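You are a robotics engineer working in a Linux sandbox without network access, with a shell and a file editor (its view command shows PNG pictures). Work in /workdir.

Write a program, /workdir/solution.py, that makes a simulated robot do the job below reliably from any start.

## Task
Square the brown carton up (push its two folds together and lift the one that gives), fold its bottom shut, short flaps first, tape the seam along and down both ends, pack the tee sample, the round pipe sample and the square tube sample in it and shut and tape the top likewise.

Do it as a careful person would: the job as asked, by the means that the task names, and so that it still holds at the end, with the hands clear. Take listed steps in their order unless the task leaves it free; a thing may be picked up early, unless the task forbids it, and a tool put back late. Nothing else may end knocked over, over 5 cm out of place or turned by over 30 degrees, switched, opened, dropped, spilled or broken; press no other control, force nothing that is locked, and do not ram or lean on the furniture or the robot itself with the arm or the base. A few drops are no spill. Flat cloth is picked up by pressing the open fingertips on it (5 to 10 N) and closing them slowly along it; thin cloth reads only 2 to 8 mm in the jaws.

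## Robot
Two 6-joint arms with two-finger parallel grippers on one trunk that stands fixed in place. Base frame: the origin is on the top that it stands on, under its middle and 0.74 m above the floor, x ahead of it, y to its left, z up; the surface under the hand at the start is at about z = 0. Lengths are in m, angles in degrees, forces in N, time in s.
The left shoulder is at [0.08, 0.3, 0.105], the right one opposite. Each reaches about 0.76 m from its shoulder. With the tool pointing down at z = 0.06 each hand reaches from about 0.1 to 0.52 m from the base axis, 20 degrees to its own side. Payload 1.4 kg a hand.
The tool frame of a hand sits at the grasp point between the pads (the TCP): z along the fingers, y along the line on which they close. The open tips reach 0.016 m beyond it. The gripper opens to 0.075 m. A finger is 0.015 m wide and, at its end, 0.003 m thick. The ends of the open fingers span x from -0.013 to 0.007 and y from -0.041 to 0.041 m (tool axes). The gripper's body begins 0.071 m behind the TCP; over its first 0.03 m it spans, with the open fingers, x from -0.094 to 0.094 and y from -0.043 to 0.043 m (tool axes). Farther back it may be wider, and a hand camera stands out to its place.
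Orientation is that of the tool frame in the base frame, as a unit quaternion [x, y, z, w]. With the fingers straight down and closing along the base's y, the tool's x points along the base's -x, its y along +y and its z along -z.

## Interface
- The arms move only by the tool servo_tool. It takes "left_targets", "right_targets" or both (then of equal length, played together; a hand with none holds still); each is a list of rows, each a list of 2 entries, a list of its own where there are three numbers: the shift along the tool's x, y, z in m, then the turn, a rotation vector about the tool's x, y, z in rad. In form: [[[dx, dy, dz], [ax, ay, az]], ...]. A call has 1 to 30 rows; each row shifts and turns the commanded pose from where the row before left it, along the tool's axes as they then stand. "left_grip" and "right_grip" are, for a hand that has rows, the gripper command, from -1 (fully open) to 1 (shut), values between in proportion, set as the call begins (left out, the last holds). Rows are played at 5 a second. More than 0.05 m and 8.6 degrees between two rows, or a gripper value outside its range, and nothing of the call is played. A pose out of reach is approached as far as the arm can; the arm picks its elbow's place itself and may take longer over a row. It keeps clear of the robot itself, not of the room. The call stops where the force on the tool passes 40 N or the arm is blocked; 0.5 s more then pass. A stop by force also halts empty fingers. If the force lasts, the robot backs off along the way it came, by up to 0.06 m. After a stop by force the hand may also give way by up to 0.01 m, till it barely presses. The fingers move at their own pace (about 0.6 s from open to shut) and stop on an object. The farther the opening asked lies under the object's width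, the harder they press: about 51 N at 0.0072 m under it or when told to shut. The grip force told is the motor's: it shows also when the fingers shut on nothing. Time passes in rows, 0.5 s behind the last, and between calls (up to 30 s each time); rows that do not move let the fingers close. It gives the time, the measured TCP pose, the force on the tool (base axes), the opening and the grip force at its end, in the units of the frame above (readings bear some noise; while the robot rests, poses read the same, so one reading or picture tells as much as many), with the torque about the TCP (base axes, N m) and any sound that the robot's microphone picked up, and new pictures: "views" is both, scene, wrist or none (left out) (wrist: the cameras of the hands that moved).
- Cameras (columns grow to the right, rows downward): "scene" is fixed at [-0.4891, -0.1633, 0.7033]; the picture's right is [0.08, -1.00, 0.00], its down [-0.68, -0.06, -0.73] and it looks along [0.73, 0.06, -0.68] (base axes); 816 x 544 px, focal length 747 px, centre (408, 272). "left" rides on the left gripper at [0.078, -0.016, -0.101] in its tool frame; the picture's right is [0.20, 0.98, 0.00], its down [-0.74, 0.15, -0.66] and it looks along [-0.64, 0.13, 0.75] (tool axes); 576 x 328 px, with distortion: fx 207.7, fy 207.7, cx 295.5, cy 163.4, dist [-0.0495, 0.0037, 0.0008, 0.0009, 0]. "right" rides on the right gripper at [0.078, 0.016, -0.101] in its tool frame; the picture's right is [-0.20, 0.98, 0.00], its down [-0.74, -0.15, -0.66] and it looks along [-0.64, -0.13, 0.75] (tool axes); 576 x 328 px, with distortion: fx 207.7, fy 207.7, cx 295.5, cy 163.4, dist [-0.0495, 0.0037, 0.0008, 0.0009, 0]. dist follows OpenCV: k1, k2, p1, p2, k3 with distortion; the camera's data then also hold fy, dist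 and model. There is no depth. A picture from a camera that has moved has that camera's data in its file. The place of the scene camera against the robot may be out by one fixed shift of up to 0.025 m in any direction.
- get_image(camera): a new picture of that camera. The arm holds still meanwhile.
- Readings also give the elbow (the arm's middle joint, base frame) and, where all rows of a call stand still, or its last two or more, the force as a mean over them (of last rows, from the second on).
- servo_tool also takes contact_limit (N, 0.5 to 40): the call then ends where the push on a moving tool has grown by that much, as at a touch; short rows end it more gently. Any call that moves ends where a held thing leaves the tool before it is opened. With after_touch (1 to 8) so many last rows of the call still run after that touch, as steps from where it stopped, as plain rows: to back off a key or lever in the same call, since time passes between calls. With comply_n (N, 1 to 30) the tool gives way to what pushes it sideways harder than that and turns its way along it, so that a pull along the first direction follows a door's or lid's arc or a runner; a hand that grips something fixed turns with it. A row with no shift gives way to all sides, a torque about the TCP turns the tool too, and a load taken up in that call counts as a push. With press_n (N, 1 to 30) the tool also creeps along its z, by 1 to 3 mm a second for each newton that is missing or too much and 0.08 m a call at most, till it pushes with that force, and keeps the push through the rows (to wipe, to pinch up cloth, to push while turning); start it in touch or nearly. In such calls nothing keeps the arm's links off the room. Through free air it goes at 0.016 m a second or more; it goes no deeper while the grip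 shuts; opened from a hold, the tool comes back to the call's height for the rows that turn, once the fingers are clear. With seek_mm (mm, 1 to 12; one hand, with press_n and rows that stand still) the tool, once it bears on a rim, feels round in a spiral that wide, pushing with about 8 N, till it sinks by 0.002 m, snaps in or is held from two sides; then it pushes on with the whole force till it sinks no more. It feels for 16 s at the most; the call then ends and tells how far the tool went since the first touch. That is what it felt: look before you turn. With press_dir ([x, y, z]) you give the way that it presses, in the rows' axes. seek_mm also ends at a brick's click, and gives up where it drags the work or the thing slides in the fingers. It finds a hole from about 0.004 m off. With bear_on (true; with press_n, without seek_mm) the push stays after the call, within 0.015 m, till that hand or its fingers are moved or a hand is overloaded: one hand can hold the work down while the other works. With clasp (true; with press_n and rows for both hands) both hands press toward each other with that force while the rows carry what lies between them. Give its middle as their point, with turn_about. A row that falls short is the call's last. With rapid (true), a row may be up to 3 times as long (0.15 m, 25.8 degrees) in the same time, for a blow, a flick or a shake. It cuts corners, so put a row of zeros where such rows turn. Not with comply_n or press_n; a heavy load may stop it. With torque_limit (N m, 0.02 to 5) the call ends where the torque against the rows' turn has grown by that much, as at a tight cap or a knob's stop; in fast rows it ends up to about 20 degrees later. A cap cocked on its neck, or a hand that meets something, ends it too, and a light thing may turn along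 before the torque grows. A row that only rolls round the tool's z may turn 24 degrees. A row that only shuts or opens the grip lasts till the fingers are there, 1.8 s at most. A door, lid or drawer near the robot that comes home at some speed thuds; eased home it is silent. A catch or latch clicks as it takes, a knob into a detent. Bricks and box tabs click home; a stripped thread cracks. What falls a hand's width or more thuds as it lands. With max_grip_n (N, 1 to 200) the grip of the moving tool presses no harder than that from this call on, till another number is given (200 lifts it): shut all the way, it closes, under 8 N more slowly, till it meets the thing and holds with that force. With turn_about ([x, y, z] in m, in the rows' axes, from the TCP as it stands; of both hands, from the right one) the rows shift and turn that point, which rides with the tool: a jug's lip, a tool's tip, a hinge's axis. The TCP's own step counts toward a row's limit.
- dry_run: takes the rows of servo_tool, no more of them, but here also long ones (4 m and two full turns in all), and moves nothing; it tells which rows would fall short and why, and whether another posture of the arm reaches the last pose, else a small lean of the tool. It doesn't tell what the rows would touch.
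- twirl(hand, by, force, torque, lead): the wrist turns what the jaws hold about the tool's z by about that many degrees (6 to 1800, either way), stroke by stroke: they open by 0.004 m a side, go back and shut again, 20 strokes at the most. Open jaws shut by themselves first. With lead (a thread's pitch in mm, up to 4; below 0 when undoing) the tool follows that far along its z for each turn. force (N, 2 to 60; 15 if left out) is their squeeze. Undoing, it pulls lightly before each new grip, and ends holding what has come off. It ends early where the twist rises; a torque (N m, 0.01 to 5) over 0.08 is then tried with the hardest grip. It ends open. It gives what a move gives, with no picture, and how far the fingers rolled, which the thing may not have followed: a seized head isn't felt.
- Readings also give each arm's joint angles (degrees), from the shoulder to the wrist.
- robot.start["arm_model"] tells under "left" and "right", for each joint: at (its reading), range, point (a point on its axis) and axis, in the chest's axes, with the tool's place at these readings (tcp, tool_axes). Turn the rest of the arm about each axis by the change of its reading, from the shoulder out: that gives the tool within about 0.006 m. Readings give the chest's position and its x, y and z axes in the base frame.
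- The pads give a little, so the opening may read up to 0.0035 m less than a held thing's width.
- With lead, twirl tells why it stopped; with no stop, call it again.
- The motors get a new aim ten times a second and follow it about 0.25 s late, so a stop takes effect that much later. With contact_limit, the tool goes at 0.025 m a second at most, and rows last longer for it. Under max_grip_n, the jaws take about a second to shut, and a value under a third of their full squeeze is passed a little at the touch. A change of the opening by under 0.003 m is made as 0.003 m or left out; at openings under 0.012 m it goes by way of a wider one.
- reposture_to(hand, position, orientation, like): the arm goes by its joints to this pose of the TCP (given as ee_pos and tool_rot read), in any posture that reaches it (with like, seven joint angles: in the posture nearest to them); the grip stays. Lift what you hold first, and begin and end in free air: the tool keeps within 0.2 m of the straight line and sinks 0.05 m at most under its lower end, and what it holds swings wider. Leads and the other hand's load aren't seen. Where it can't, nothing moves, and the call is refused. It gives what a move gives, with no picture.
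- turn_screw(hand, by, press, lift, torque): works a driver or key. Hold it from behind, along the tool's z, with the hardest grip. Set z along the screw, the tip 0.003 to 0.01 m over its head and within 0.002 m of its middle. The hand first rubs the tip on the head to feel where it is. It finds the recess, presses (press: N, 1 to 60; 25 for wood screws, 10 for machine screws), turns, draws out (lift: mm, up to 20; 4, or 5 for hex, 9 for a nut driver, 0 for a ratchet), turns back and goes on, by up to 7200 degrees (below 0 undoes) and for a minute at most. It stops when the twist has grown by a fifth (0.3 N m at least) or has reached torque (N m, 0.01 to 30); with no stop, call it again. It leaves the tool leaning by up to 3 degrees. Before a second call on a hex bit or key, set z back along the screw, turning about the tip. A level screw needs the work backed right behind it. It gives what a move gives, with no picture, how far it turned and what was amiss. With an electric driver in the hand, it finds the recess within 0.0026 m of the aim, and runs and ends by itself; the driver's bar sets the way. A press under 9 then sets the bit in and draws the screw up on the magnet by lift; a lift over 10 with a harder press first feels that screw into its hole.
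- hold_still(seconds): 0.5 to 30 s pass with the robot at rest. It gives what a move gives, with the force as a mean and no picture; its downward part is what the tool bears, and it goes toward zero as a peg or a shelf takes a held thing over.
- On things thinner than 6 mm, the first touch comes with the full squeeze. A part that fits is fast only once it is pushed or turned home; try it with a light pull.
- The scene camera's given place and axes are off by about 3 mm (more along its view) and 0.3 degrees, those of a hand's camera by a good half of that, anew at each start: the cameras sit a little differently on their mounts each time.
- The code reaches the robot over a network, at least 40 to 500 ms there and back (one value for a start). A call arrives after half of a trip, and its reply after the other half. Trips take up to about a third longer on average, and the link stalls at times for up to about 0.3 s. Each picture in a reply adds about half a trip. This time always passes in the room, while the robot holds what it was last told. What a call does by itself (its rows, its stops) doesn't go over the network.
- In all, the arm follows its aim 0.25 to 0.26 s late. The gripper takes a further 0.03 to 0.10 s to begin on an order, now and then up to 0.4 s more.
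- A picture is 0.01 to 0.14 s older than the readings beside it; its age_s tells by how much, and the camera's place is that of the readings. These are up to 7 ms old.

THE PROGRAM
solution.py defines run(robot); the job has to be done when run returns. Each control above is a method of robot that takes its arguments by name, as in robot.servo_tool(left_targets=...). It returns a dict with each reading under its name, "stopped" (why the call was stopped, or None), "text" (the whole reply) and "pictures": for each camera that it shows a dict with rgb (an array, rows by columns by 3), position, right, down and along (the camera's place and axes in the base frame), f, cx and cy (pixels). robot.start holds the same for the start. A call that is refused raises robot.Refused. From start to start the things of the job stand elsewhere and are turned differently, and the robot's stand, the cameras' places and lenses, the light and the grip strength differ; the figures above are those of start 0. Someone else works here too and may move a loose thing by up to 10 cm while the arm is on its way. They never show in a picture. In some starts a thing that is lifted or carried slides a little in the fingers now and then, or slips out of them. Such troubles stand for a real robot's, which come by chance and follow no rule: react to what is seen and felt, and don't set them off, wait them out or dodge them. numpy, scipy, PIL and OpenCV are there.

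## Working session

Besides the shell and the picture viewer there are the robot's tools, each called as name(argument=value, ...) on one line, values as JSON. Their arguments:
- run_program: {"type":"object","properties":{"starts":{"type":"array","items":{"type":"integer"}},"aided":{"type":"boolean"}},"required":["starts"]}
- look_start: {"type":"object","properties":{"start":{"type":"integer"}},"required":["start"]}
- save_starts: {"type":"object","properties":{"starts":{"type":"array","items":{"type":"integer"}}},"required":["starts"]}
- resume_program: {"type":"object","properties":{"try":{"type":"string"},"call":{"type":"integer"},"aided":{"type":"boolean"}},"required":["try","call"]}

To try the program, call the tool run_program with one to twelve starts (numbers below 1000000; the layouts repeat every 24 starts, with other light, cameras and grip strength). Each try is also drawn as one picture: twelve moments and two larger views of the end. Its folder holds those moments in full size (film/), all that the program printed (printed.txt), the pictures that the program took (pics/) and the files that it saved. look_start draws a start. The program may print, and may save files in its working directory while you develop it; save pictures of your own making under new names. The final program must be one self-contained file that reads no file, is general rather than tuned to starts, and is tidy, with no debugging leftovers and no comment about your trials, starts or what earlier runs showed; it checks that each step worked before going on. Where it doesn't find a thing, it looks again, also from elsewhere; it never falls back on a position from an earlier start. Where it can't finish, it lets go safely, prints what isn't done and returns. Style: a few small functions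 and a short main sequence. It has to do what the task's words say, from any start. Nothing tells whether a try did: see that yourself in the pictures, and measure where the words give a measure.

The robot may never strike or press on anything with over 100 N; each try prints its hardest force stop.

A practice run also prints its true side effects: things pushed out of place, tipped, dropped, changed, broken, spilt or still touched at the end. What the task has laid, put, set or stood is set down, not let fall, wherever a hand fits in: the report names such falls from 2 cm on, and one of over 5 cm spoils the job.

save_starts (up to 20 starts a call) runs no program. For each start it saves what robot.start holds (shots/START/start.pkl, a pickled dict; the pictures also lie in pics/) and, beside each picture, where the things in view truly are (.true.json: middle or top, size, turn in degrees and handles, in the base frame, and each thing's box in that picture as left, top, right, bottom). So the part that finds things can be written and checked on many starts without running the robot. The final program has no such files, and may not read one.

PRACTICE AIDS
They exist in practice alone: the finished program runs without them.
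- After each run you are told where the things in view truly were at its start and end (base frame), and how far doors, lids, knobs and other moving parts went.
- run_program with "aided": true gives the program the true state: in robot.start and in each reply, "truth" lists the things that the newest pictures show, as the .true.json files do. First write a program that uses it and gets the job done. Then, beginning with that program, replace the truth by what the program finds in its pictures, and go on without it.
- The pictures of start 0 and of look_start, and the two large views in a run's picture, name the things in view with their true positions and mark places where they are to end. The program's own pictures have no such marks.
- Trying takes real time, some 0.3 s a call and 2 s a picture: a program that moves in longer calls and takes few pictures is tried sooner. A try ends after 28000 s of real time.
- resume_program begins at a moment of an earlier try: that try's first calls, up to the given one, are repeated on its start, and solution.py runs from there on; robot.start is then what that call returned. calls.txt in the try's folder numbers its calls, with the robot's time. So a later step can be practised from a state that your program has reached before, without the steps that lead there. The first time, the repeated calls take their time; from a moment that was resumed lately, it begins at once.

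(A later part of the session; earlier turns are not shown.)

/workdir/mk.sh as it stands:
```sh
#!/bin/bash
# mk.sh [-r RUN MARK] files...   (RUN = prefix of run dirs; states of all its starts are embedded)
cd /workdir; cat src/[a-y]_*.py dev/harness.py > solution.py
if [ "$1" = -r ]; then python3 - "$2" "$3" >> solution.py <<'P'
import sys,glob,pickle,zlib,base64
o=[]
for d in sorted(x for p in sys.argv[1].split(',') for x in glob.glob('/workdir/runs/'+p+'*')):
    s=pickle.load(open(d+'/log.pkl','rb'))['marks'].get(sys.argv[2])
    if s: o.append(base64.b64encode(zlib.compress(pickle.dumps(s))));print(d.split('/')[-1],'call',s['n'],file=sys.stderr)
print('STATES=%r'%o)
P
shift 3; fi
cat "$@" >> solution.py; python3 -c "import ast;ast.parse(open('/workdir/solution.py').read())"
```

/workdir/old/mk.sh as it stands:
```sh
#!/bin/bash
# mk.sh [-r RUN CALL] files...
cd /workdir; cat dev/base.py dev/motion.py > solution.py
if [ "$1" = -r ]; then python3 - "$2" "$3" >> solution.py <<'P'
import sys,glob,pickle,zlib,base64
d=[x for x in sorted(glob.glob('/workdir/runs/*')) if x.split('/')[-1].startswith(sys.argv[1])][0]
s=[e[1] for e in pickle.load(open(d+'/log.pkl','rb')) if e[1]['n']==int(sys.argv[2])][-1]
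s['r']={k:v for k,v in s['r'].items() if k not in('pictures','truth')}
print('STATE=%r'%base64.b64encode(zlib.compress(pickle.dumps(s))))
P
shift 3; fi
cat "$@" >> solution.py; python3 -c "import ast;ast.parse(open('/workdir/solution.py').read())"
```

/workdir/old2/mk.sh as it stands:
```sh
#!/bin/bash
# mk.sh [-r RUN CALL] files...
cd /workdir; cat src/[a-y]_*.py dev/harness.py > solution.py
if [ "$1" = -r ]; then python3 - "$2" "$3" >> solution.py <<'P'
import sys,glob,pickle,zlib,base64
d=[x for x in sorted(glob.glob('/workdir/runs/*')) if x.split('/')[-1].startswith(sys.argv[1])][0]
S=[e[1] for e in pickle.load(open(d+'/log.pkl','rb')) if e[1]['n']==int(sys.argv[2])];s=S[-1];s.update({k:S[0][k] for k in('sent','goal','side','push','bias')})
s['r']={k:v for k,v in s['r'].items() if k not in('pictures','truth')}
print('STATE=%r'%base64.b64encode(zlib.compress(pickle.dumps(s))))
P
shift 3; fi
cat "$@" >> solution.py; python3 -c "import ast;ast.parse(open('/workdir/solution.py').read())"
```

run_program(starts=[31,38], aided=true)

```text
start 31: the program ran to its end; ended at 164 s after 91 calls; force stops 0; side effects: none; picture: runs/097_start31/film.png
truly, at the start (base frame, m): brown carton middle [0.103, -0.145, 0.002], turned -45.0 degrees; tee sample middle [0.787, -0.224, 0.018], turned 150.0 degrees; brown carton inside top [0.071, -0.176, 0.079], turned -45.0 degrees; round pipe sample middle [0.704, -0.38, 0.019], turned -41.0 degrees; square tube sample middle [0.536, -0.214, 0.015], turned 77.0 degrees; red tape gun middle [0.401, -0.41, 0.029], turned 50.0 degrees; brown carton back top flap middle [0.271, -0.188, 0.011], turned to 0.0 degrees (shut 90.0, open 0.0); brown carton back wall middle [0.209, -0.251, 0.011], turned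 to 178.0 degrees (shut 90.0, open 0.0); brown carton back bottom flap middle [0.146, -0.314, 0.011], turned to 0.0 degrees (shut 90.0, open 0.0); leaflet middle [0.405, 0.041, 0.133], turned -45.0 degrees; brown carton front top flap middle [0.165, -0.082, 0.002], turned to 0.0 degrees (shut 90.0, open 0.0); insulating tape middle [0.697, -0.477, 0.01], turned -51.0 degrees; brown carton left top flap middle [0.138, -0.06, 0.008], turned to 0.0 degrees (shut 90.0, open 0.0); brown carton left wall middle [0.078, -0.12, 0.008], turned to 2.0 degrees (shut 90.0, open 0.0); brown carton front bottom flap middle [0.04, -0.208, 0.002], turned to 0.0 degrees (shut 90.0, open 0.0); brown carton left bottom flap middle [0.018, -0.18, 0.008], turned to 0.0 degrees (shut 90.0, open 0.0)
truly, at the end (base frame, m): brown carton middle [0.103, -0.145, 0.002], turned -45.0 degrees; tee sample middle [0.787, -0.224, 0.018], turned 150.0 degrees; brown carton inside top [0.071, -0.176, 0.079], turned -45.0 degrees; round pipe sample middle [0.704, -0.38, 0.019], turned -41.0 degrees; square tube sample middle [0.536, -0.214, 0.015], turned 77.0 degrees; brown carton left top flap middle [0.138, -0.06, 0.008], turned to 0.0 degrees (shut 90.0, open 0.0); brown carton left wall middle [0.078, -0.12, 0.008], turned to 2.0 degrees (shut 90.0, open 0.0); brown carton front top flap middle [0.165, -0.082, 0.002], turned to 0.0 degrees (shut 90.0, open 0.0); brown carton left bottom flap middle [0.018, -0.18, 0.008], turned to 0.0 degrees (shut 90.0, open 0.0); brown carton front bottom flap middle [0.04, -0.208, 0.002], turned to 0.0 degrees (shut 90.0, open 0.0); brown carton back top flap middle [0.271, -0.188, 0.011], turned to 0.0 degrees (shut 90.0, open 0.0); brown carton back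 wall middle [0.209, -0.251, 0.011], turned to 178.0 degrees (shut 90.0, open 0.0); brown carton back bottom flap middle [0.146, -0.314, 0.011], turned to 0.0 degrees (shut 90.0, open 0.0); leaflet middle [0.405, 0.041, 0.133], turned -45.0 degrees; red tape gun middle [0.406, -0.415, 0.029], turned 46.0 degrees
truly, parts that move: brown carton back top flap turns from 90 (shut) to 0 (open) degrees: 0 at the start, 0 to 0 on the way, 0 at the end; brown carton back wall turns from 90 (shut) to 0 (open) degrees: 178 at the start, 178 to 178 on the way, 178 at the end; brown carton back bottom flap turns from 90 (shut) to 0 (open) degrees: 0 at the start, 0 to 0 on the way, 0 at the end; brown carton front top flap turns from 90 (shut) to 0 (open) degrees: 0 at the start, 0 to 0 on the way, 0 at the end; brown carton left top flap turns from 90 (shut) to 0 (open) degrees: 0 at the start, 0 to 0 on the way, 0 at the end; brown carton left wall turns from 90 (shut) to 0 (open) degrees: 2 at the start, 2 to 2 on the way, 2 at the end; brown carton front bottom flap turns from 90 (shut) to 0 (open) degrees: 0 at the start, 0 to 0 on the way, 0 at the end; brown carton left bottom flap turns from 90 (shut) to 0 (open) degrees: 0 at the start, 0 to 0 on the way, 0 at the end

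start 38: the program ran to its end; ended at 145 s after 94 calls; force stops 0; side effects: none; picture: runs/097_start38/film.png
truly, at the start (base frame, m): brown carton middle [0.102, -0.175, 0.002], turned -43.0 degrees; tee sample middle [0.768, -0.279, 0.018], turned 177.0 degrees; brown carton inside top [0.071, -0.207, 0.079], turned -43.0 degrees; round pipe sample middle [0.668, -0.213, 0.019], turned -50.0 degrees; square tube sample middle [0.721, -0.408, 0.015], turned 76.0 degrees; brown carton back top flap middle [0.272, -0.214, 0.011], turned to 0.0 degrees (shut 90.0, open 0.0); red tape gun middle [0.471, -0.48, 0.029], turned 50.0 degrees; brown carton back wall middle [0.211, -0.278, 0.011], turned to 178.0 degrees (shut 90.0, open 0.0); leaflet middle [0.44, -0.04, 0.133], turned -61.0 degrees; brown carton back bottom flap middle [0.15, -0.343, 0.011], turned to 0.0 degrees (shut 90.0, open 0.0); brown carton front top flap middle [0.163, -0.111, 0.002], turned to 0.0 degrees (shut 90.0, open 0.0); brown carton left top flap middle [0.135, -0.089, 0.008], turned to 0.0 degrees (shut 90.0, open 0.0); brown carton left wall middle [0.077, -0.151, 0.008], turned to 2.0 degrees (shut 90.0, open 0.0); brown carton front bottom flap middle [0.041, -0.24, 0.002], turned to 0.0 degrees (shut 90.0, open 0.0); brown carton left bottom flap middle [0.018, -0.213, 0.008], turned to 0.0 degrees (shut 90.0, open 0.0)
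truly, at the end (base frame, m): brown carton middle [0.102, -0.175, 0.002], turned -43.0 degrees; tee sample middle [0.768, -0.279, 0.018], turned 177.0 degrees; brown carton inside top [0.071, -0.207, 0.079], turned -43.0 degrees; square tube sample middle [0.721, -0.408, 0.015], turned 76.0 degrees; brown carton left top flap middle [0.135, -0.089, 0.008], turned to 0.0 degrees (shut 90.0, open 0.0); brown carton left wall middle [0.077, -0.151, 0.008], turned to 2.0 degrees (shut 90.0, open 0.0); brown carton front top flap middle [0.163, -0.111, 0.002], turned to 0.0 degrees (shut 90.0, open 0.0); brown carton left bottom flap middle [0.018, -0.213, 0.008], turned to 0.0 degrees (shut 90.0, open 0.0); brown carton front bottom flap middle [0.041, -0.24, 0.002], turned to 0.0 degrees (shut 90.0, open 0.0); brown carton back top flap middle [0.272, -0.214, 0.011], turned to 0.0 degrees (shut 90.0, open 0.0); brown carton back wall middle [0.211, -0.278, 0.011], turned to 178.0 degrees (shut 90.0, open 0.0); brown carton back bottom flap middle [0.15, -0.343, 0.011], turned to 0.0 degrees (shut 90.0, open 0.0); leaflet middle [0.44, -0.04, 0.133], turned -61.0 degrees; red tape gun middle [0.476, -0.487, 0.029], turned 46.0 degrees
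truly, parts that move: brown carton back top flap turns from 90 (shut) to 0 (open) degrees: 0 at the start, 0 to 0 on the way, 0 at the end; brown carton back wall turns from 90 (shut) to 0 (open) degrees: 178 at the start, 178 to 178 on the way, 178 at the end; brown carton back bottom flap turns from 90 (shut) to 0 (open) degrees: 0 at the start, 0 to 0 on the way, 0 at the end; brown carton front top flap turns from 90 (shut) to 0 (open) degrees: 0 at the start, 0 to 0 on the way, 0 at the end; brown carton left top flap turns from 90 (shut) to 0 (open) degrees: 0 at the start, 0 to 0 on the way, 0 at the end; brown carton left wall turns from 90 (shut) to 0 (open) degrees: 2 at the start, 2 to 2 on the way, 2 at the end; brown carton front bottom flap turns from 90 (shut) to 0 (open) degrees: 0 at the start, 0 to 0 on the way, 0 at the end; brown carton left bottom flap turns from 90 (shut) to 0 (open) degrees: 0 at the start, 0 to 0 on the way, 0 at the end
```

```bash
cd /workdir && for s in 31 38; do grep -A30 "haul" runs/097_start$s/printed.txt | grep -v "^ *$" | cut -c1-150 | head -24; done
```

```text
#haul (400,-412,51) (489,-524,48,-69,59) 0.012
#haul (400,-412,51) (489,-524,48,-69,59) 0.012
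#37 find tape gun 3v 0.81 (400,-413,50)  err (-1,-3)(0)
#44 hauled |r p(506,-492,67) e(5,-4,0) a(-1,-1,0) F(-8,6,6) g50 W2.0 C(156,-198,6)(-45,0,0)
#48 find tape gun 3v 0.79 (496,-527,48)  err (0,-4)(1)
gun now (496,-527,48) ['(496,-523,29)']
#haul (496,-527,48) (408,-480,48,-76,59) 0.019
#haul (496,-527,48) (408,-480,48,-76,59) 0.019
#52 find tape gun 3v 0.82 (495,-524,48)  err (-1,-1)(1)
#58 hauled |r p(413,-441,65) e(-6,2,-3) a(0,1,0) F(7,-5,11) g50 W2.0 C(156,-198,6)(-45,0,0)
#62 find tape gun 3v 0.83 (404,-478,49)  err (-1,-2)(1)
gun now (404,-478,49) ['(405,-476,29)']
#67 find tape gun 3v 0.80 (403,-478,48)  err (-2,-2)(0)
#grasp tape gun (0,0,80,0) 0.012
#74 grip |r p(374,-535,23) e(-2,1,0) a(0,0,0) F(-5,5,0) g22 W2.0 C(156,-198,6)(-45,0,0)
#spot tape gun (400,-413,50) 0.028
#85 set |r p(376,-473,24) e(0,0,2) a(0,0,0) F(5,-4,2) g22 W2.0 C(156,-198,6)(-45,0,0)
   >>#88 ['right hand out of reach, approached as far as the arm can: row 16 (row 16: the arm would meet the other arm; short by 0.011 m and 4.0 degre
== end @91 t164 W2.0 C(156,-198,6)(-45,0,0)
#haul (475,-485,51) (468,-516,41,-74,58) 0.012
#haul (475,-485,51) (468,-516,41,-74,58) 0.012
#35 find tape gun 3v 0.81 (473,-485,51)  err (2,-5)(1)
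#41 hauled |r p(484,-485,68) e(2,-4,0) a(0,0,0) F(-6,6,6) g50 W2.0 C(157,-227,6)(-43,0,0)
#45 find tape gun 3v 0.82 (473,-517,42)  err (2,-4)(0)
gun now (473,-517,42) ['(471,-513,29)']
#haul (473,-517,42) (384,-472,42,-69,59) 0.016
#haul (473,-517,42) (384,-472,42,-69,59) 0.016
#49 find tape gun 3v 0.79 (473,-517,42)  err (2,-4)(0)
#55 hauled |r p(394,-436,66) e(-4,0,-3) a(0,1,0) F(6,-4,11) g50 W2.0 C(157,-227,6)(-43,0,0)
#59 find tape gun 3v 0.82 (379,-471,43)  err (3,-3)(1)
gun now (379,-471,43) ['(376,-468,29)']
#64 find tape gun 3v 0.82 (378,-471,42)  err (2,-3)(0)
#grasp tape gun (0,0,80,0) 0.012
#72 grip |r p(342,-525,22) e(-2,1,-1) a(0,0,0) F(1,1,-1) g22 W2.0 C(157,-227,6)(-43,0,0)
#spot tape gun (473,-485,51) 0.018
#84 set |r p(448,-545,23) e(0,0,1) a(0,0,0) F(-14,7,0) g22 W2.0 C(157,-227,6)(-43,0,0)
   >>#87 ['right hand out of reach, approached as far as the arm can: row 15 (row 15: the arm would meet the other arm; short by 0.007 m and 2.0 degre
   >>#90 ['right hand out of reach, approached as far as the arm can: row 2 (row 2: the arm would meet the other arm; short by 0.004 m and 1.0 degrees
   >>#93 ['right hand out of reach, approached as far as the arm can: row 3 (row 3: the arm would meet the other arm; short by 0.013 m and 2.0 degrees
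TROUBLE a hand fell short ['job:2636', 'withdraw:1223', 'travel:808', 'set_out:823', 'play:2557']
== end @94 t145 W2.0 C(157,-227,6)(-43,0,0)
```

```bash
cd /workdir && ./mk.sh dev/j0.py && cat dev/j0.py && rm -rf /tmp/src_099 && cp -r src /tmp/src_099
```

```text
OOPS=6;LAST=99
```

run_program(starts=[31,44,47,26,43,27,29,32,36,40,41,70], aided=true)

```text
start 31: the program ran to its end; ended at 1965 s after 1257 calls; force stops 0; side effects: none; picture: runs/098_start31/film.png
truly, at the start (base frame, m): brown carton middle [0.103, -0.145, 0.002], turned -45.0 degrees; tee sample middle [0.787, -0.224, 0.018], turned 150.0 degrees; brown carton inside top [0.071, -0.176, 0.079], turned -45.0 degrees; round pipe sample middle [0.704, -0.38, 0.019], turned -41.0 degrees; square tube sample middle [0.536, -0.214, 0.015], turned 77.0 degrees; red tape gun middle [0.401, -0.41, 0.029], turned 50.0 degrees; brown carton back top flap middle [0.271, -0.188, 0.011], turned to 0.0 degrees (shut 90.0, open 0.0); brown carton back wall middle [0.209, -0.251, 0.011], turned to 178.0 degrees (shut 90.0, open 0.0); brown carton back bottom flap middle [0.146, -0.314, 0.011], turned to 0.0 degrees (shut 90.0, open 0.0); leaflet middle [0.405, 0.041, 0.133], turned -45.0 degrees; brown carton front top flap middle [0.165, -0.082, 0.002], turned to 0.0 degrees (shut 90.0, open 0.0); insulating tape middle [0.697, -0.477, 0.01], turned -51.0 degrees; brown carton left top flap middle [0.138, -0.06, 0.008], turned to 0.0 degrees (shut 90.0, open 0.0); brown carton left wall middle [0.078, -0.12, 0.008], turned to 2.0 degrees (shut 90.0, open 0.0); brown carton front bottom flap middle [0.04, -0.208, 0.002], turned to 0.0 degrees (shut 90.0, open 0.0); brown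 carton left bottom flap middle [0.018, -0.18, 0.008], turned to 0.0 degrees (shut 90.0, open 0.0)
truly, at the end (base frame, m): brown carton middle [0.38, -0.156, 0.052], turned -53.0 degrees; brown carton back top flap middle [0.291, -0.231, 0.103], turned to 90.2 degrees (shut 90.0, open 0.0); brown carton right top flap middle [0.364, -0.265, 0.095], turned to 96.7 degrees (shut 90.0, open 0.0); brown carton back wall middle [0.261, -0.254, 0.052], turned to 92.5 degrees (shut 90.0, open 0.0); brown carton left top flap middle [0.277, -0.145, 0.097], turned to 92.9 degrees (shut 90.0, open 0.0); red tape gun middle [0.398, -0.41, 0.029], turned 49.0 degrees; brown carton left wall middle [0.253, -0.116, 0.052], turned to 87.5 degrees (shut 90.0, open 0.0); leaflet middle [0.405, 0.041, 0.133], turned -45.0 degrees; brown carton front top flap middle [0.349, -0.179, 0.103], turned to 90.4 degrees (shut 90.0, open 0.0)
truly, parts that move: brown carton back top flap turns from 90 (shut) to 0 (open) degrees: 0 at the start, -2 to 90.5 on the way, 90.2 at the end; brown carton back wall turns from 90 (shut) to 0 (open) degrees: 178 at the start, 45 to 178 on the way, 92.5 at the end; brown carton back bottom flap turns from 90 (shut) to 0 (open) degrees: 0 at the start, -1.7 to 90.6 on the way, 90 at the end; brown carton front top flap turns from 90 (shut) to 0 (open) degrees: 0 at the start, -1.7 to 90.4 on the way, 90.4 at the end; brown carton left top flap turns from 90 (shut) to 0 (open) degrees: 0 at the start, 0 to 153.3 on the way, 92.9 at the end; brown carton left wall turns from 90 (shut) to 0 (open) degrees: 2 at the start, 2 to 135 on the way, 87.5 at the end; brown carton front bottom flap turns from 90 (shut) to 0 (open) degrees: 0 at the start, 0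 to 90.6 on the way, 90 at the end; brown carton left bottom flap turns from 90 (shut) to 0 (open) degrees: 0 at the start, 0 to 155.5 on the way, 89.7 at the end

start 44: the program ran to its end; ended at 2181 s after 1428 calls; force stops 0; side effects: none; picture: runs/098_start44/film.png
truly, at the start (base frame, m): tee sample middle [0.622, -0.245, 0.018], turned 115.0 degrees; brown carton inside top [0.078, -0.171, 0.079], turned -43.0 degrees; round pipe sample middle [0.739, -0.4, 0.019], turned -29.0 degrees; square tube sample middle [0.814, -0.338, 0.015], turned 89.0 degrees; red tape gun middle [0.401, -0.41, 0.029], turned 50.0 degrees; leaflet middle [0.358, 0.043, 0.133], turned -30.0 degrees; brown carton back top flap middle [0.279, -0.174, 0.011], turned to 0.0 degrees (shut 90.0, open 0.0); brown carton back wall middle [0.219, -0.24, 0.011], turned to 178.0 degrees (shut 90.0, open 0.0); brown carton back bottom flap middle [0.158, -0.305, 0.011], turned to 0.0 degrees (shut 90.0, open 0.0); brown carton front top flap middle [0.169, -0.073, 0.002], turned to 0.0 degrees (shut 90.0, open 0.0); insulating tape middle [0.697, -0.477, 0.01], turned -51.0 degrees; brown carton left top flap middle [0.14, -0.052, 0.008], turned to 0.0 degrees (shut 90.0, open 0.0); brown carton left wall middle [0.083, -0.114, 0.008], turned to 2.0 degrees (shut 90.0, open 0.0); brown carton front bottom flap middle [0.048, -0.203, 0.002], turned to 0.0 degrees (shut 90.0, open 0.0); brown carton left bottom flap middle [0.025, -0.177, 0.008], turned to 0.0 degrees (shut 90.0, open 0.0)
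truly, at the end (base frame, m): brown carton middle [0.381, -0.158, 0.052], turned -52.0 degrees; brown carton back top flap middle [0.292, -0.233, 0.103], turned to 90.3 degrees (shut 90.0, open 0.0); brown carton right top flap middle [0.366, -0.266, 0.096], turned to 95.2 degrees (shut 90.0, open 0.0); brown carton back wall middle [0.262, -0.256, 0.052], turned to 91.7 degrees (shut 90.0, open 0.0); leaflet middle [0.358, 0.029, 0.133], turned -23.0 degrees; brown carton left top flap middle [0.277, -0.148, 0.095], turned to 96.0 degrees (shut 90.0, open 0.0); red tape gun middle [0.412, -0.416, 0.029], turned 43.0 degrees; brown carton left wall middle [0.252, -0.119, 0.052], turned to 88.3 degrees (shut 90.0, open 0.0); brown carton front top flap middle [0.351, -0.182, 0.103], turned to 90.5 degrees (shut 90.0, open 0.0)
truly, parts that move: brown carton back top flap turns from 90 (shut) to 0 (open) degrees: 0 at the start, -0.3 to 90.5 on the way, 90.3 at the end; brown carton back wall turns from 90 (shut) to 0 (open) degrees: 178 at the start, 45 to 178 on the way, 91.7 at the end; brown carton back bottom flap turns from 90 (shut) to 0 (open) degrees: 0 at the start, -1.3 to 90.7 on the way, 90 at the end; brown carton front top flap turns from 90 (shut) to 0 (open) degrees: 0 at the start, -1.7 to 90.6 on the way, 90.5 at the end; brown carton left top flap turns from 90 (shut) to 0 (open) degrees: 0 at the start, 0 to 156.2 on the way, 96 at the end; brown carton left wall turns from 90 (shut) to 0 (open) degrees: 2 at the start, 2 to 135 on the way, 88.3 at the end; brown carton front bottom flap turns from 90 (shut) to 0 (open) degrees: 0 at the start, 0 to 90.6 on the way, 90 at the end; brown carton left bottom flap turns from 90 (shut) to 0 (open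) degrees: 0 at the start, 0 to 157.1 on the way, 89.7 at the end

start 47: the program ran to its end; ended at 2015 s after 1440 calls; force stops 0; side effects: none; picture: runs/098_start47/film.png
truly, at the start (base frame, m): brown carton middle [0.144, -0.195, 0.002], turned -52.0 degrees; tee sample middle [0.812, -0.411, 0.018], turned 51.0 degrees; brown carton inside top [0.109, -0.223, 0.079], turned -52.0 degrees; round pipe sample middle [0.549, -0.226, 0.019], turned -20.0 degrees; square tube sample middle [0.594, -0.35, 0.015], turned 104.0 degrees; brown carton back top flap middle [0.306, -0.259, 0.011], turned to 0.0 degrees (shut 90.0, open 0.0); red tape gun middle [0.401, -0.48, 0.029], turned 50.0 degrees; brown carton back wall middle [0.236, -0.314, 0.011], turned to 178.0 degrees (shut 90.0, open 0.0); leaflet middle [0.33, 0.008, 0.133], turned -58.0 degrees; brown carton front top flap middle [0.214, -0.141, 0.002], turned to 0.0 degrees (shut 90.0, open 0.0); brown carton back bottom flap middle [0.165, -0.368, 0.011], turned to 0.0 degrees (shut 90.0, open 0.0); brown carton left top flap middle [0.189, -0.116, 0.008], turned to 0.0 degrees (shut 90.0, open 0.0); brown carton left wall middle [0.122, -0.168, 0.008], turned to 2.0 degrees (shut 90.0, open 0.0); brown carton front bottom flap middle [0.074, -0.25, 0.002], turned to 0.0 degrees (shut 90.0, open 0.0); brown carton left bottom flap middle [0.055, -0.22, 0.008], turned to 0.0 degrees (shut 90.0, open 0.0); insulating tape middle [0.697, -0.548, 0.01], turned -51.0 degrees
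truly, at the end (base frame, m): brown carton middle [0.315, -0.213, 0.052], turned -77.0 degrees; brown carton right top flap middle [0.256, -0.306, 0.095], turned to 96.2 degrees (shut 90.0, open 0.0); brown carton right wall middle [0.266, -0.342, 0.052], turned to 87.5 degrees (shut 90.0, open 0.0); brown carton back top flap middle [0.204, -0.245, 0.103], turned to 90.2 degrees (shut 90.0, open 0.0); brown carton front top flap middle [0.278, -0.222, 0.103], turned to 90.4 degrees (shut 90.0, open 0.0); leaflet middle [0.349, 0.007, 0.133], turned -56.0 degrees; brown carton left top flap middle [0.225, -0.161, 0.097], turned to 93.8 degrees (shut 90.0, open 0.0); brown carton back wall middle [0.167, -0.254, 0.052], turned to 92.5 degrees (shut 90.0, open 0.0); brown carton left wall middle [0.215, -0.124, 0.052], turned to 87.5 degrees (shut 90.0, open 0.0); red tape gun middle [0.406, -0.486, 0.029], turned 44.0 degrees; brown carton front bottom flap middle [0.278, -0.222, 0.002], turned to 90.0 degrees (shut 90.0, open 0.0)
truly, parts that move: brown carton back top flap turns from 90 (shut) to 0 (open) degrees: 0 at the start, -0.6 to 90.5 on the way, 90.2 at the end; brown carton back wall turns from 90 (shut) to 0 (open) degrees: 178 at the start, 45 to 178 on the way, 92.5 at the end; brown carton front top flap turns from 90 (shut) to 0 (open) degrees: 0 at the start, -1.7 to 90.5 on the way, 90.4 at the end; brown carton back bottom flap turns from 90 (shut) to 0 (open) degrees: 0 at the start, -1.2 to 90.5 on the way, 90 at the end; brown carton left top flap turns from 90 (shut) to 0 (open) degrees: 0 at the start, 0 to 154.6 on the way, 93.8 at the end; brown carton left wall turns from 90 (shut) to 0 (open) degrees: 2 at the start, 2 to 135 on the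 way, 87.5 at the end; brown carton front bottom flap turns from 90 (shut) to 0 (open) degrees: 0 at the start, 0 to 90.5 on the way, 90 at the end; brown carton left bottom flap turns from 90 (shut) to 0 (open) degrees: 0 at the start, 0 to 155 on the way, 89.7 at the end

start 26: the program ran to its end; ended at 2059 s after 1382 calls; force stops 0; side effects: none; picture: runs/098_start26/film.png
truly, at the start (base frame, m): tee sample middle [0.682, -0.295, 0.018], turned 40.0 degrees; brown carton inside top [0.093, -0.192, 0.079], turned -49.0 degrees; round pipe sample middle [0.562, -0.283, 0.019], turned -63.0 degrees; square tube sample middle [0.789, -0.232, 0.015], turned 58.0 degrees; red tape gun middle [0.436, -0.445, 0.029], turned 50.0 degrees; brown carton back top flap middle [0.292, -0.217, 0.011], turned to 0.0 degrees (shut 90.0, open 0.0); leaflet middle [0.356, 0.05, 0.133], turned -33.0 degrees; brown carton back wall middle [0.225, -0.276, 0.011], turned to 178.0 degrees (shut 90.0, open 0.0); brown carton back bottom flap middle [0.158, -0.334, 0.011], turned to 0.0 degrees (shut 90.0, open 0.0); brown carton front top flap middle [0.194, -0.104, 0.002], turned to 0.0 degrees (shut 90.0, open 0.0); brown carton left top flap middle [0.168, -0.08, 0.008], turned to 0.0 degrees (shut 90.0, open 0.0); brown carton left wall middle [0.104, -0.136, 0.008], turned to 2.0 degrees (shut 90.0, open 0.0); brown carton front bottom flap middle [0.06, -0.221, 0.002], turned to 0.0 degrees (shut 90.0, open 0.0); brown carton left bottom flap middle [0.04, -0.192, 0.008], turned to 0.0 degrees (shut 90.0, open 0.0); insulating tape middle [0.732, -0.513, 0.01], turned -51.0 degrees
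truly, at the end (base frame, m): brown carton middle [0.385, -0.159, 0.052], turned -51.0 degrees; brown carton back top flap middle [0.298, -0.236, 0.103], turned to 90.2 degrees (shut 90.0, open 0.0); leaflet middle [0.348, 0.043, 0.133], turned -26.0 degrees; brown carton back wall middle [0.269, -0.26, 0.052], turned to 92.5 degrees (shut 90.0, open 0.0); brown carton left wall middle [0.257, -0.123, 0.052], turned to 87.5 degrees (shut 90.0, open 0.0); red tape gun middle [0.434, -0.448, 0.029], turned 49.0 degrees; brown carton front top flap middle [0.355, -0.183, 0.103], turned to 90.3 degrees (shut 90.0, open 0.0)
truly, parts that move: brown carton back top flap turns from 90 (shut) to 0 (open) degrees: 0 at the start, -1.2 to 90.5 on the way, 90.2 at the end; brown carton back wall turns from 90 (shut) to 0 (open) degrees: 178 at the start, 45 to 178 on the way, 92.5 at the end; brown carton back bottom flap turns from 90 (shut) to 0 (open) degrees: 0 at the start, -1.6 to 90.6 on the way, 90 at the end; brown carton front top flap turns from 90 (shut) to 0 (open) degrees: 0 at the start, -1.7 to 90.4 on the way, 90.3 at the end; brown carton left top flap turns from 90 (shut) to 0 (open) degrees: 0 at the start, 0 to 151.1 on the way, 91.8 at the end; brown carton left wall turns from 90 (shut) to 0 (open) degrees: 2 at the start, 2 to 135 on the way, 87.5 at the end; brown carton front bottom flap turns from 90 (shut) to 0 (open) degrees: 0 at the start, 0 to 90.6 on the way, 90 at the end; brown carton left bottom flap turns from 90 (shut) to 0 (open) degrees: 0 at the start, 0 to 157 on the way, 89.7 at the end

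start 43: the program ran to its end; ended at 2474 s after 1514 calls; force stops 0; side effects: none; picture: runs/098_start43/film.png
truly, at the start (base frame, m): brown carton middle [0.099, -0.16, 0.002], turned -46.0 degrees; tee sample middle [0.66, -0.415, 0.018], turned 50.0 degrees; brown carton inside top [0.067, -0.191, 0.079], turned -46.0 degrees; round pipe sample middle [0.717, -0.244, 0.019], turned 30.0 degrees; square tube sample middle [0.59, -0.347, 0.015], turned -71.0 degrees; red tape gun middle [0.401, -0.48, 0.029], turned 50.0 degrees; leaflet middle [0.356, -0.046, 0.133], turned -47.0 degrees; brown carton right bottom flap middle [0.168, -0.351, 0.004], turned to -0.0 degrees (shut 90.0, open 0.0); brown carton back bottom flap middle [0.14, -0.329, 0.011], turned to 0.0 degrees (shut 90.0, open 0.0); brown carton right wall middle [0.229, -0.292, 0.004], turned to 2.0 degrees (shut 90.0, open 0.0); brown carton left top flap middle [0.135, -0.075, 0.008], turned to 0.0 degrees (shut 90.0, open 0.0); brown carton back wall middle [0.204, -0.267, 0.011], turned to 178.0 degrees (shut 90.0, open 0.0); brown carton front top flap middle [0.163, -0.098, 0.002], turned to 0.0 degrees (shut 90.0, open 0.0); brown carton right top flap middle [0.289, -0.233, 0.004], turned to -0.0 degrees (shut 90.0, open 0.0); brown carton back top flap middle [0.267, -0.205, 0.011], turned to 0.0 degrees (shut 90.0, open 0.0); brown carton front bottom flap middle [0.036, -0.222, 0.002], turned to 0.0 degrees (shut 90.0, open 0.0)
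truly, at the end (base frame, m): brown carton middle [0.306, -0.232, 0.052], turned -77.0 degrees; brown carton right top flap middle [0.248, -0.325, 0.095], turned to 96.0 degrees (shut 90.0, open 0.0); brown carton right wall middle [0.258, -0.362, 0.052], turned to 87.5 degrees (shut 90.0, open 0.0); brown carton back top flap middle [0.195, -0.265, 0.103], turned to 90.1 degrees (shut 90.0, open 0.0); brown carton front top flap middle [0.269, -0.241, 0.103], turned to 90.3 degrees (shut 90.0, open 0.0); leaflet middle [0.355, -0.042, 0.133], turned -48.0 degrees; brown carton back wall middle [0.158, -0.274, 0.052], turned to 92.5 degrees (shut 90.0, open 0.0); brown carton left top flap middle [0.216, -0.181, 0.098], turned to 91.4 degrees (shut 90.0, open 0.0); red tape gun middle [0.4, -0.485, 0.029], turned 48.0 degrees; brown carton left wall middle [0.206, -0.144, 0.052], turned to 87.5 degrees (shut 90.0, open 0.0)
truly, parts that move: brown carton right bottom flap turns from 90 (shut) to 0 (open) degrees: -0 at the start, -0 to 156.5 on the way, 89.7 at the end; brown carton back bottom flap turns from 90 (shut) to 0 (open) degrees: 0 at the start, -0.9 to 90.6 on the way, 90 at the end; brown carton right wall turns from 90 (shut) to 0 (open) degrees: 2 at the start, 2 to 135 on the way, 87.5 at the end; brown carton left top flap turns from 90 (shut) to 0 (open) degrees: 0 at the start, 0 to 150.7 on the way, 91.4 at the end; brown carton back wall turns from 90 (shut) to 0 (open) degrees: 178 at the start, 45 to 178 on the way, 92.5 at the end; brown carton front top flap turns from 90 (shut) to 0 (open) degrees: 0 at the start, -1.8 to 90.4 on the way, 90.3 at the end; brown carton right top flap turns from 90 (shut) to 0 (open) degrees: -0 at the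 start, -0 to 158.2 on the way, 96 at the end; brown carton back top flap turns from 90 (shut) to 0 (open) degrees: 0 at the start, -0.5 to 90.5 on the way, 90.1 at the end

start 27: the program ran to its end; ended at 2346 s after 1331 calls; force stops 0; side effects: none; picture: runs/098_start27/film.png
truly, at the start (base frame, m): brown carton middle [0.103, -0.145, 0.002], turned -45.0 degrees; tee sample middle [0.602, -0.254, 0.018], turned 140.0 degrees; brown carton inside top [0.071, -0.176, 0.079], turned -45.0 degrees; round pipe sample middle [0.634, -0.385, 0.019], turned 24.0 degrees; square tube sample middle [0.807, -0.35, 0.015], turned 139.0 degrees; red tape gun middle [0.401, -0.41, 0.029], turned 50.0 degrees; brown carton back top flap middle [0.271, -0.188, 0.011], turned to 0.0 degrees (shut 90.0, open 0.0); brown carton back wall middle [0.209, -0.251, 0.011], turned to 178.0 degrees (shut 90.0, open 0.0); brown carton back bottom flap middle [0.146, -0.314, 0.011], turned to 0.0 degrees (shut 90.0, open 0.0); leaflet middle [0.403, 0.044, 0.133], turned -45.0 degrees; brown carton front top flap middle [0.165, -0.082, 0.002], turned to 0.0 degrees (shut 90.0, open 0.0); brown carton left top flap middle [0.138, -0.06, 0.008], turned to 0.0 degrees (shut 90.0, open 0.0); insulating tape middle [0.697, -0.477, 0.01], turned -51.0 degrees; brown carton left wall middle [0.078, -0.12, 0.008], turned to 2.0 degrees (shut 90.0, open 0.0); brown carton front bottom flap middle [0.04, -0.208, 0.002], turned to 0.0 degrees (shut 90.0, open 0.0); brown carton left bottom flap middle [0.018, -0.18, 0.008], turned to 0.0 degrees (shut 90.0, open 0.0)
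truly, at the end (base frame, m): brown carton middle [0.384, -0.157, 0.052], turned -53.0 degrees; brown carton back top flap middle [0.295, -0.231, 0.103], turned to 90.0 degrees (shut 90.0, open 0.0); brown carton right top flap middle [0.367, -0.265, 0.095], turned to 96.9 degrees (shut 90.0, open 0.0); brown carton left top flap middle [0.281, -0.145, 0.098], turned to 92.4 degrees (shut 90.0, open 0.0); brown carton back wall middle [0.264, -0.254, 0.052], turned to 92.6 degrees (shut 90.0, open 0.0); brown carton left wall middle [0.257, -0.116, 0.052], turned to 87.4 degrees (shut 90.0, open 0.0); leaflet middle [0.403, 0.044, 0.133], turned -45.0 degrees; red tape gun middle [0.397, -0.412, 0.029], turned 49.0 degrees; brown carton front top flap middle [0.353, -0.18, 0.103], turned to 90.4 degrees (shut 90.0, open 0.0)
truly, parts that move: brown carton back top flap turns from 90 (shut) to 0 (open) degrees: 0 at the start, -2.6 to 90.5 on the way, 90 at the end; brown carton back wall turns from 90 (shut) to 0 (open) degrees: 178 at the start, 45 to 178 on the way, 92.6 at the end; brown carton back bottom flap turns from 90 (shut) to 0 (open) degrees: 0 at the start, -1 to 90.6 on the way, 90 at the end; brown carton front top flap turns from 90 (shut) to 0 (open) degrees: 0 at the start, -1.7 to 90.4 on the way, 90.4 at the end; brown carton left top flap turns from 90 (shut) to 0 (open) degrees: 0 at the start, 0 to 152.4 on the way, 92.4 at the end; brown carton left wall turns from 90 (shut) to 0 (open) degrees: 2 at the start, 2 to 135 on the way, 87.4 at the end; brown carton front bottom flap turns from 90 (shut) to 0 (open) degrees: 0 at the start, -0.6 to 90.6 on the way, 90 at the end; brown carton left bottom flap turns from 90 (shut) to 0 (open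) degrees: 0 at the start, 0 to 156.5 on the way, 89.7 at the end

start 29: the program ran to its end; ended at 1855 s after 1324 calls; force stops 0; side effects: none; picture: runs/098_start29/film.png
truly, at the start (base frame, m): brown carton middle [0.103, -0.145, 0.002], turned -45.0 degrees; tee sample middle [0.629, -0.254, 0.018], turned 137.0 degrees; brown carton inside top [0.071, -0.176, 0.079], turned -45.0 degrees; round pipe sample middle [0.605, -0.156, 0.019], turned 136.0 degrees; square tube sample middle [0.684, -0.361, 0.015], turned 122.0 degrees; red tape gun middle [0.401, -0.41, 0.029], turned 50.0 degrees; brown carton back top flap middle [0.271, -0.188, 0.011], turned to 0.0 degrees (shut 90.0, open 0.0); brown carton back wall middle [0.209, -0.251, 0.011], turned to 178.0 degrees (shut 90.0, open 0.0); brown carton back bottom flap middle [0.146, -0.314, 0.011], turned to 0.0 degrees (shut 90.0, open 0.0); leaflet middle [0.406, 0.041, 0.133], turned -45.0 degrees; brown carton front top flap middle [0.165, -0.082, 0.002], turned to 0.0 degrees (shut 90.0, open 0.0); brown carton left top flap middle [0.138, -0.06, 0.008], turned to 0.0 degrees (shut 90.0, open 0.0); insulating tape middle [0.697, -0.477, 0.01], turned -51.0 degrees; brown carton left wall middle [0.078, -0.12, 0.008], turned to 2.0 degrees (shut 90.0, open 0.0); brown carton front bottom flap middle [0.04, -0.208, 0.002], turned to 0.0 degrees (shut 90.0, open 0.0); brown carton left bottom flap middle [0.018, -0.18, 0.008], turned to 0.0 degrees (shut 90.0, open 0.0)
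truly, at the end (base frame, m): brown carton middle [0.382, -0.163, 0.052], turned -54.0 degrees; brown carton back top flap middle [0.292, -0.237, 0.103], turned to 90.3 degrees (shut 90.0, open 0.0); brown carton back wall middle [0.262, -0.259, 0.052], turned to 92.5 degrees (shut 90.0, open 0.0); red tape gun middle [0.403, -0.415, 0.029], turned 47.0 degrees; brown carton left top flap middle [0.279, -0.151, 0.098], turned to 92.2 degrees (shut 90.0, open 0.0); brown carton left wall middle [0.255, -0.121, 0.052], turned to 87.5 degrees (shut 90.0, open 0.0); brown carton front top flap middle [0.351, -0.186, 0.103], turned to 90.4 degrees (shut 90.0, open 0.0); leaflet middle [0.407, 0.042, 0.133], turned -45.0 degrees
truly, parts that move: brown carton back top flap turns from 90 (shut) to 0 (open) degrees: 0 at the start, -2.1 to 90.5 on the way, 90.3 at the end; brown carton back wall turns from 90 (shut) to 0 (open) degrees: 178 at the start, 45 to 178 on the way, 92.5 at the end; brown carton back bottom flap turns from 90 (shut) to 0 (open) degrees: 0 at the start, -1.7 to 90.7 on the way, 90 at the end; brown carton front top flap turns from 90 (shut) to 0 (open) degrees: 0 at the start, -1.7 to 90.4 on the way, 90.4 at the end; brown carton left top flap turns from 90 (shut) to 0 (open) degrees: 0 at the start, 0 to 152 on the way, 92.2 at the end; brown carton left wall turns from 90 (shut) to 0 (open) degrees: 2 at the start, 2 to 135 on the way, 87.5 at the end; brown carton front bottom flap turns from 90 (shut) to 0 (open) degrees: 0 at the start, -0.5 to 90.6 on the way, 90 at the end; brown carton left bottom flap turns from 90 (shut) to 0 (open) degrees: 0 at the start, 0 to 157.7 on the way, 89.7 at the end

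start 32: the program ran to its end; ended at 2309 s after 1434 calls; force stops 0; side effects: none; picture: runs/098_start32/film.png
truly, at the start (base frame, m): brown carton middle [0.103, -0.145, 0.002], turned -45.0 degrees; tee sample middle [0.752, -0.203, 0.018], turned -171.0 degrees; brown carton inside top [0.071, -0.176, 0.079], turned -45.0 degrees; round pipe sample middle [0.579, -0.183, 0.019], turned 93.0 degrees; square tube sample middle [0.622, -0.396, 0.015], turned -114.0 degrees; red tape gun middle [0.401, -0.41, 0.029], turned 50.0 degrees; brown carton back top flap middle [0.271, -0.188, 0.011], turned to 0.0 degrees (shut 90.0, open 0.0); brown carton back wall middle [0.209, -0.251, 0.011], turned to 178.0 degrees (shut 90.0, open 0.0); brown carton back bottom flap middle [0.146, -0.314, 0.011], turned to 0.0 degrees (shut 90.0, open 0.0); leaflet middle [0.405, 0.04, 0.133], turned -45.0 degrees; brown carton front top flap middle [0.165, -0.082, 0.002], turned to 0.0 degrees (shut 90.0, open 0.0); brown carton left top flap middle [0.138, -0.06, 0.008], turned to 0.0 degrees (shut 90.0, open 0.0); insulating tape middle [0.697, -0.477, 0.01], turned -51.0 degrees; brown carton left wall middle [0.078, -0.12, 0.008], turned to 2.0 degrees (shut 90.0, open 0.0); brown carton front bottom flap middle [0.04, -0.208, 0.002], turned to 0.0 degrees (shut 90.0, open 0.0); brown carton left bottom flap middle [0.018, -0.18, 0.008], turned to 0.0 degrees (shut 90.0, open 0.0)
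truly, at the end (base frame, m): brown carton middle [0.381, -0.157, 0.052], turned -54.0 degrees; brown carton back top flap middle [0.292, -0.23, 0.103], turned to 90.1 degrees (shut 90.0, open 0.0); brown carton left top flap middle [0.279, -0.144, 0.098], turned to 91.9 degrees (shut 90.0, open 0.0); brown carton left wall middle [0.255, -0.114, 0.052], turned to 87.5 degrees (shut 90.0, open 0.0); brown carton back wall middle [0.261, -0.253, 0.052], turned to 92.5 degrees (shut 90.0, open 0.0); leaflet middle [0.406, 0.035, 0.133], turned -44.0 degrees; red tape gun middle [0.398, -0.412, 0.029], turned 47.0 degrees; brown carton front top flap middle [0.351, -0.179, 0.103], turned to 90.4 degrees (shut 90.0, open 0.0)
truly, parts that move: brown carton back top flap turns from 90 (shut) to 0 (open) degrees: 0 at the start, -2.3 to 90.5 on the way, 90.1 at the end; brown carton back wall turns from 90 (shut) to 0 (open) degrees: 178 at the start, 45 to 178 on the way, 92.5 at the end; brown carton back bottom flap turns from 90 (shut) to 0 (open) degrees: 0 at the start, -1 to 90.8 on the way, 90 at the end; brown carton front top flap turns from 90 (shut) to 0 (open) degrees: 0 at the start, -1.3 to 90.4 on the way, 90.4 at the end; brown carton left top flap turns from 90 (shut) to 0 (open) degrees: 0 at the start, 0 to 151.6 on the way, 91.9 at the end; brown carton left wall turns from 90 (shut) to 0 (open) degrees: 2 at the start, 2 to 135 on the way, 87.5 at the end; brown carton front bottom flap turns from 90 (shut) to 0 (open) degrees: 0 at the start, -0.5 to 90.7 on the way, 90 at the end; brown carton left bottom flap turns from 90 (shut) to 0 (open) degrees: 0 at the start, 0 to 159.1 on the way, 89.7 at the end

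start 36: the program ran to its end; ended at 2250 s after 1559 calls; force stops 1, the hardest at 40 N; side effects: none; picture: runs/098_start36/film.png
truly, at the start (base frame, m): tee sample middle [0.763, -0.298, 0.018], turned 95.0 degrees; brown carton inside top [0.145, -0.155, 0.079], turned -72.0 degrees; round pipe sample middle [0.749, -0.124, 0.019], turned 77.0 degrees; square tube sample middle [0.68, -0.454, 0.015], turned -110.0 degrees; brown carton back top flap middle [0.318, -0.257, 0.011], turned to 0.0 degrees (shut 90.0, open 0.0); brown carton back wall middle [0.233, -0.284, 0.011], turned to 178.0 degrees (shut 90.0, open 0.0); red tape gun middle [0.471, -0.48, 0.029], turned 50.0 degrees; leaflet middle [0.466, 0.017, 0.133], turned -43.0 degrees; brown carton front top flap middle [0.273, -0.114, 0.002], turned to 0.0 degrees (shut 90.0, open 0.0); brown carton back bottom flap middle [0.149, -0.311, 0.011], turned to 0.0 degrees (shut 90.0, open 0.0); brown carton left top flap middle [0.258, -0.082, 0.008], turned to 0.0 degrees (shut 90.0, open 0.0); brown carton left wall middle [0.177, -0.108, 0.008], turned to 2.0 degrees (shut 90.0, open 0.0); brown carton front bottom flap middle [0.103, -0.168, 0.002], turned to 0.0 degrees (shut 90.0, open 0.0); brown carton left bottom flap middle [0.096, -0.133, 0.008], turned to 0.0 degrees (shut 90.0, open 0.0)
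truly, at the end (base frame, m): brown carton middle [0.38, -0.162, 0.052], turned -54.0 degrees; brown carton back top flap middle [0.291, -0.235, 0.103], turned to 90.3 degrees (shut 90.0, open 0.0); brown carton right top flap middle [0.362, -0.27, 0.095], turned to 96.2 degrees (shut 90.0, open 0.0); brown carton back wall middle [0.26, -0.257, 0.052], turned to 92.5 degrees (shut 90.0, open 0.0); brown carton left top flap middle [0.278, -0.149, 0.098], turned to 91.6 degrees (shut 90.0, open 0.0); brown carton left wall middle [0.254, -0.119, 0.052], turned to 87.5 degrees (shut 90.0, open 0.0); brown carton front top flap middle [0.35, -0.184, 0.103], turned to 90.3 degrees (shut 90.0, open 0.0); red tape gun middle [0.484, -0.482, 0.029], turned 50.0 degrees; leaflet middle [0.453, 0.004, 0.133], turned -44.0 degrees
truly, parts that move: brown carton back top flap turns from 90 (shut) to 0 (open) degrees: 0 at the start, -0.3 to 90.5 on the way, 90.3 at the end; brown carton back wall turns from 90 (shut) to 0 (open) degrees: 178 at the start, 45 to 178 on the way, 92.5 at the end; brown carton front top flap turns from 90 (shut) to 0 (open) degrees: 0 at the start, -2 to 90.4 on the way, 90.3 at the end; brown carton back bottom flap turns from 90 (shut) to 0 (open) degrees: 0 at the start, -1.3 to 90.5 on the way, 90 at the end; brown carton left top flap turns from 90 (shut) to 0 (open) degrees: 0 at the start, 0 to 150.8 on the way, 91.6 at the end; brown carton left wall turns from 90 (shut) to 0 (open) degrees: 2 at the start, 2 to 135 on the way, 87.5 at the end; brown carton front bottom flap turns from 90 (shut) to 0 (open) degrees: 0 at the start, -0.1 to 90.4 on the way, 90 at the end; brown carton left bottom flap turns from 90 (shut) to 0 (open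) degrees: 0 at the start, 0 to 153.9 on the way, 89.7 at the end

start 40: the program ran to its end; ended at 2039 s after 1379 calls; force stops 0; side effects: none; picture: runs/098_start40/film.png
truly, at the start (base frame, m): brown carton middle [0.157, -0.186, 0.002], turned -67.0 degrees; tee sample middle [0.648, -0.331, 0.018], turned -69.0 degrees; brown carton inside top [0.116, -0.204, 0.079], turned -67.0 degrees; round pipe sample middle [0.385, -0.269, 0.019], turned -143.0 degrees; square tube sample middle [0.789, -0.465, 0.015], turned -100.0 degrees; brown carton right bottom flap middle [0.151, -0.39, 0.004], turned to -0.0 degrees (shut 90.0, open 0.0); brown carton back bottom flap middle [0.134, -0.359, 0.011], turned to 0.0 degrees (shut 90.0, open 0.0); brown carton back wall middle [0.215, -0.324, 0.011], turned to 178.0 degrees (shut 90.0, open 0.0); leaflet middle [0.406, -0.022, 0.133], turned -41.0 degrees; brown carton back top flap middle [0.297, -0.29, 0.011], turned to 0.0 degrees (shut 90.0, open 0.0); red tape gun middle [0.471, -0.551, 0.029], turned 50.0 degrees; brown carton front bottom flap middle [0.075, -0.221, 0.002], turned to 0.0 degrees (shut 90.0, open 0.0); brown carton left top flap middle [0.222, -0.121, 0.008], turned to 0.0 degrees (shut 90.0, open 0.0); brown carton left bottom flap middle [0.065, -0.187, 0.008], turned to 0.0 degrees (shut 90.0, open 0.0); brown carton front top flap middle [0.239, -0.152, 0.002], turned to 0.0 degrees (shut 90.0, open 0.0); brown carton left wall middle [0.144, -0.154, 0.008], turned to 2.0 degrees (shut 90.0, open 0.0)
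truly, at the end (base frame, m): brown carton middle [0.384, -0.17, 0.052], turned -55.0 degrees; brown carton back wall middle [0.262, -0.263, 0.052], turned to 92.5 degrees (shut 90.0, open 0.0); brown carton left top flap middle [0.282, -0.155, 0.097], turned to 92.8 degrees (shut 90.0, open 0.0); brown carton left wall middle [0.259, -0.125, 0.052], turned to 87.5 degrees (shut 90.0, open 0.0); brown carton front top flap middle [0.353, -0.191, 0.103], turned to 90.4 degrees (shut 90.0, open 0.0); leaflet middle [0.409, -0.019, 0.133], turned -43.0 degrees; red tape gun middle [0.466, -0.552, 0.029], turned 48.0 degrees
truly, parts that move: brown carton right bottom flap turns from 90 (shut) to 0 (open) degrees: -0 at the start, -0 to 154.3 on the way, 89.7 at the end; brown carton back bottom flap turns from 90 (shut) to 0 (open) degrees: 0 at the start, -1.7 to 90.6 on the way, 90 at the end; brown carton back wall turns from 90 (shut) to 0 (open) degrees: 178 at the start, 45 to 178 on the way, 92.5 at the end; brown carton back top flap turns from 90 (shut) to 0 (open) degrees: 0 at the start, -2.7 to 90.5 on the way, 90.2 at the end; brown carton front bottom flap turns from 90 (shut) to 0 (open) degrees: 0 at the start, 0 to 90.6 on the way, 90 at the end; brown carton left top flap turns from 90 (shut) to 0 (open) degrees: 0 at the start, 0 to 151.1 on the way, 92.8 at the end; brown carton left bottom flap turns from 90 (shut) to 0 (open) degrees: 0 at the start, 0 to 155.3 on the way, 89.7 at the end; brown carton front top flap turns from 90 (shut) to 0 (open) degrees: 0 at the start, -1.7 to 90.9 on the way, 90.4 at the end

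start 41: the program ran to its end; ended at 1975 s after 1301 calls; force stops 0; side effects: none; picture: runs/098_start41/film.png
truly, at the start (base frame, m): brown carton middle [0.202, -0.16, 0.002], turned -69.0 degrees; tee sample middle [0.764, -0.163, 0.018], turned 61.0 degrees; brown carton inside top [0.161, -0.176, 0.079], turned -69.0 degrees; round pipe sample middle [0.401, -0.194, 0.019], turned 144.0 degrees; square tube sample middle [0.627, -0.312, 0.015], turned 58.0 degrees; brown carton back top flap middle [0.34, -0.267, 0.011], turned to 0.0 degrees (shut 90.0, open 0.0); brown carton back wall middle [0.257, -0.299, 0.011], turned to 178.0 degrees (shut 90.0, open 0.0); red tape gun middle [0.471, -0.48, 0.029], turned 50.0 degrees; brown carton front top flap middle [0.285, -0.127, 0.002], turned to 0.0 degrees (shut 90.0, open 0.0); brown carton back bottom flap middle [0.174, -0.332, 0.011], turned to 0.0 degrees (shut 90.0, open 0.0); brown carton left top flap middle [0.269, -0.096, 0.008], turned to 0.0 degrees (shut 90.0, open 0.0); brown carton left wall middle [0.189, -0.127, 0.008], turned to 2.0 degrees (shut 90.0, open 0.0); leaflet middle [0.474, 0.078, 0.133], turned -48.0 degrees; brown carton front bottom flap middle [0.12, -0.192, 0.002], turned to 0.0 degrees (shut 90.0, open 0.0); brown carton left bottom flap middle [0.11, -0.158, 0.008], turned to 0.0 degrees (shut 90.0, open 0.0)
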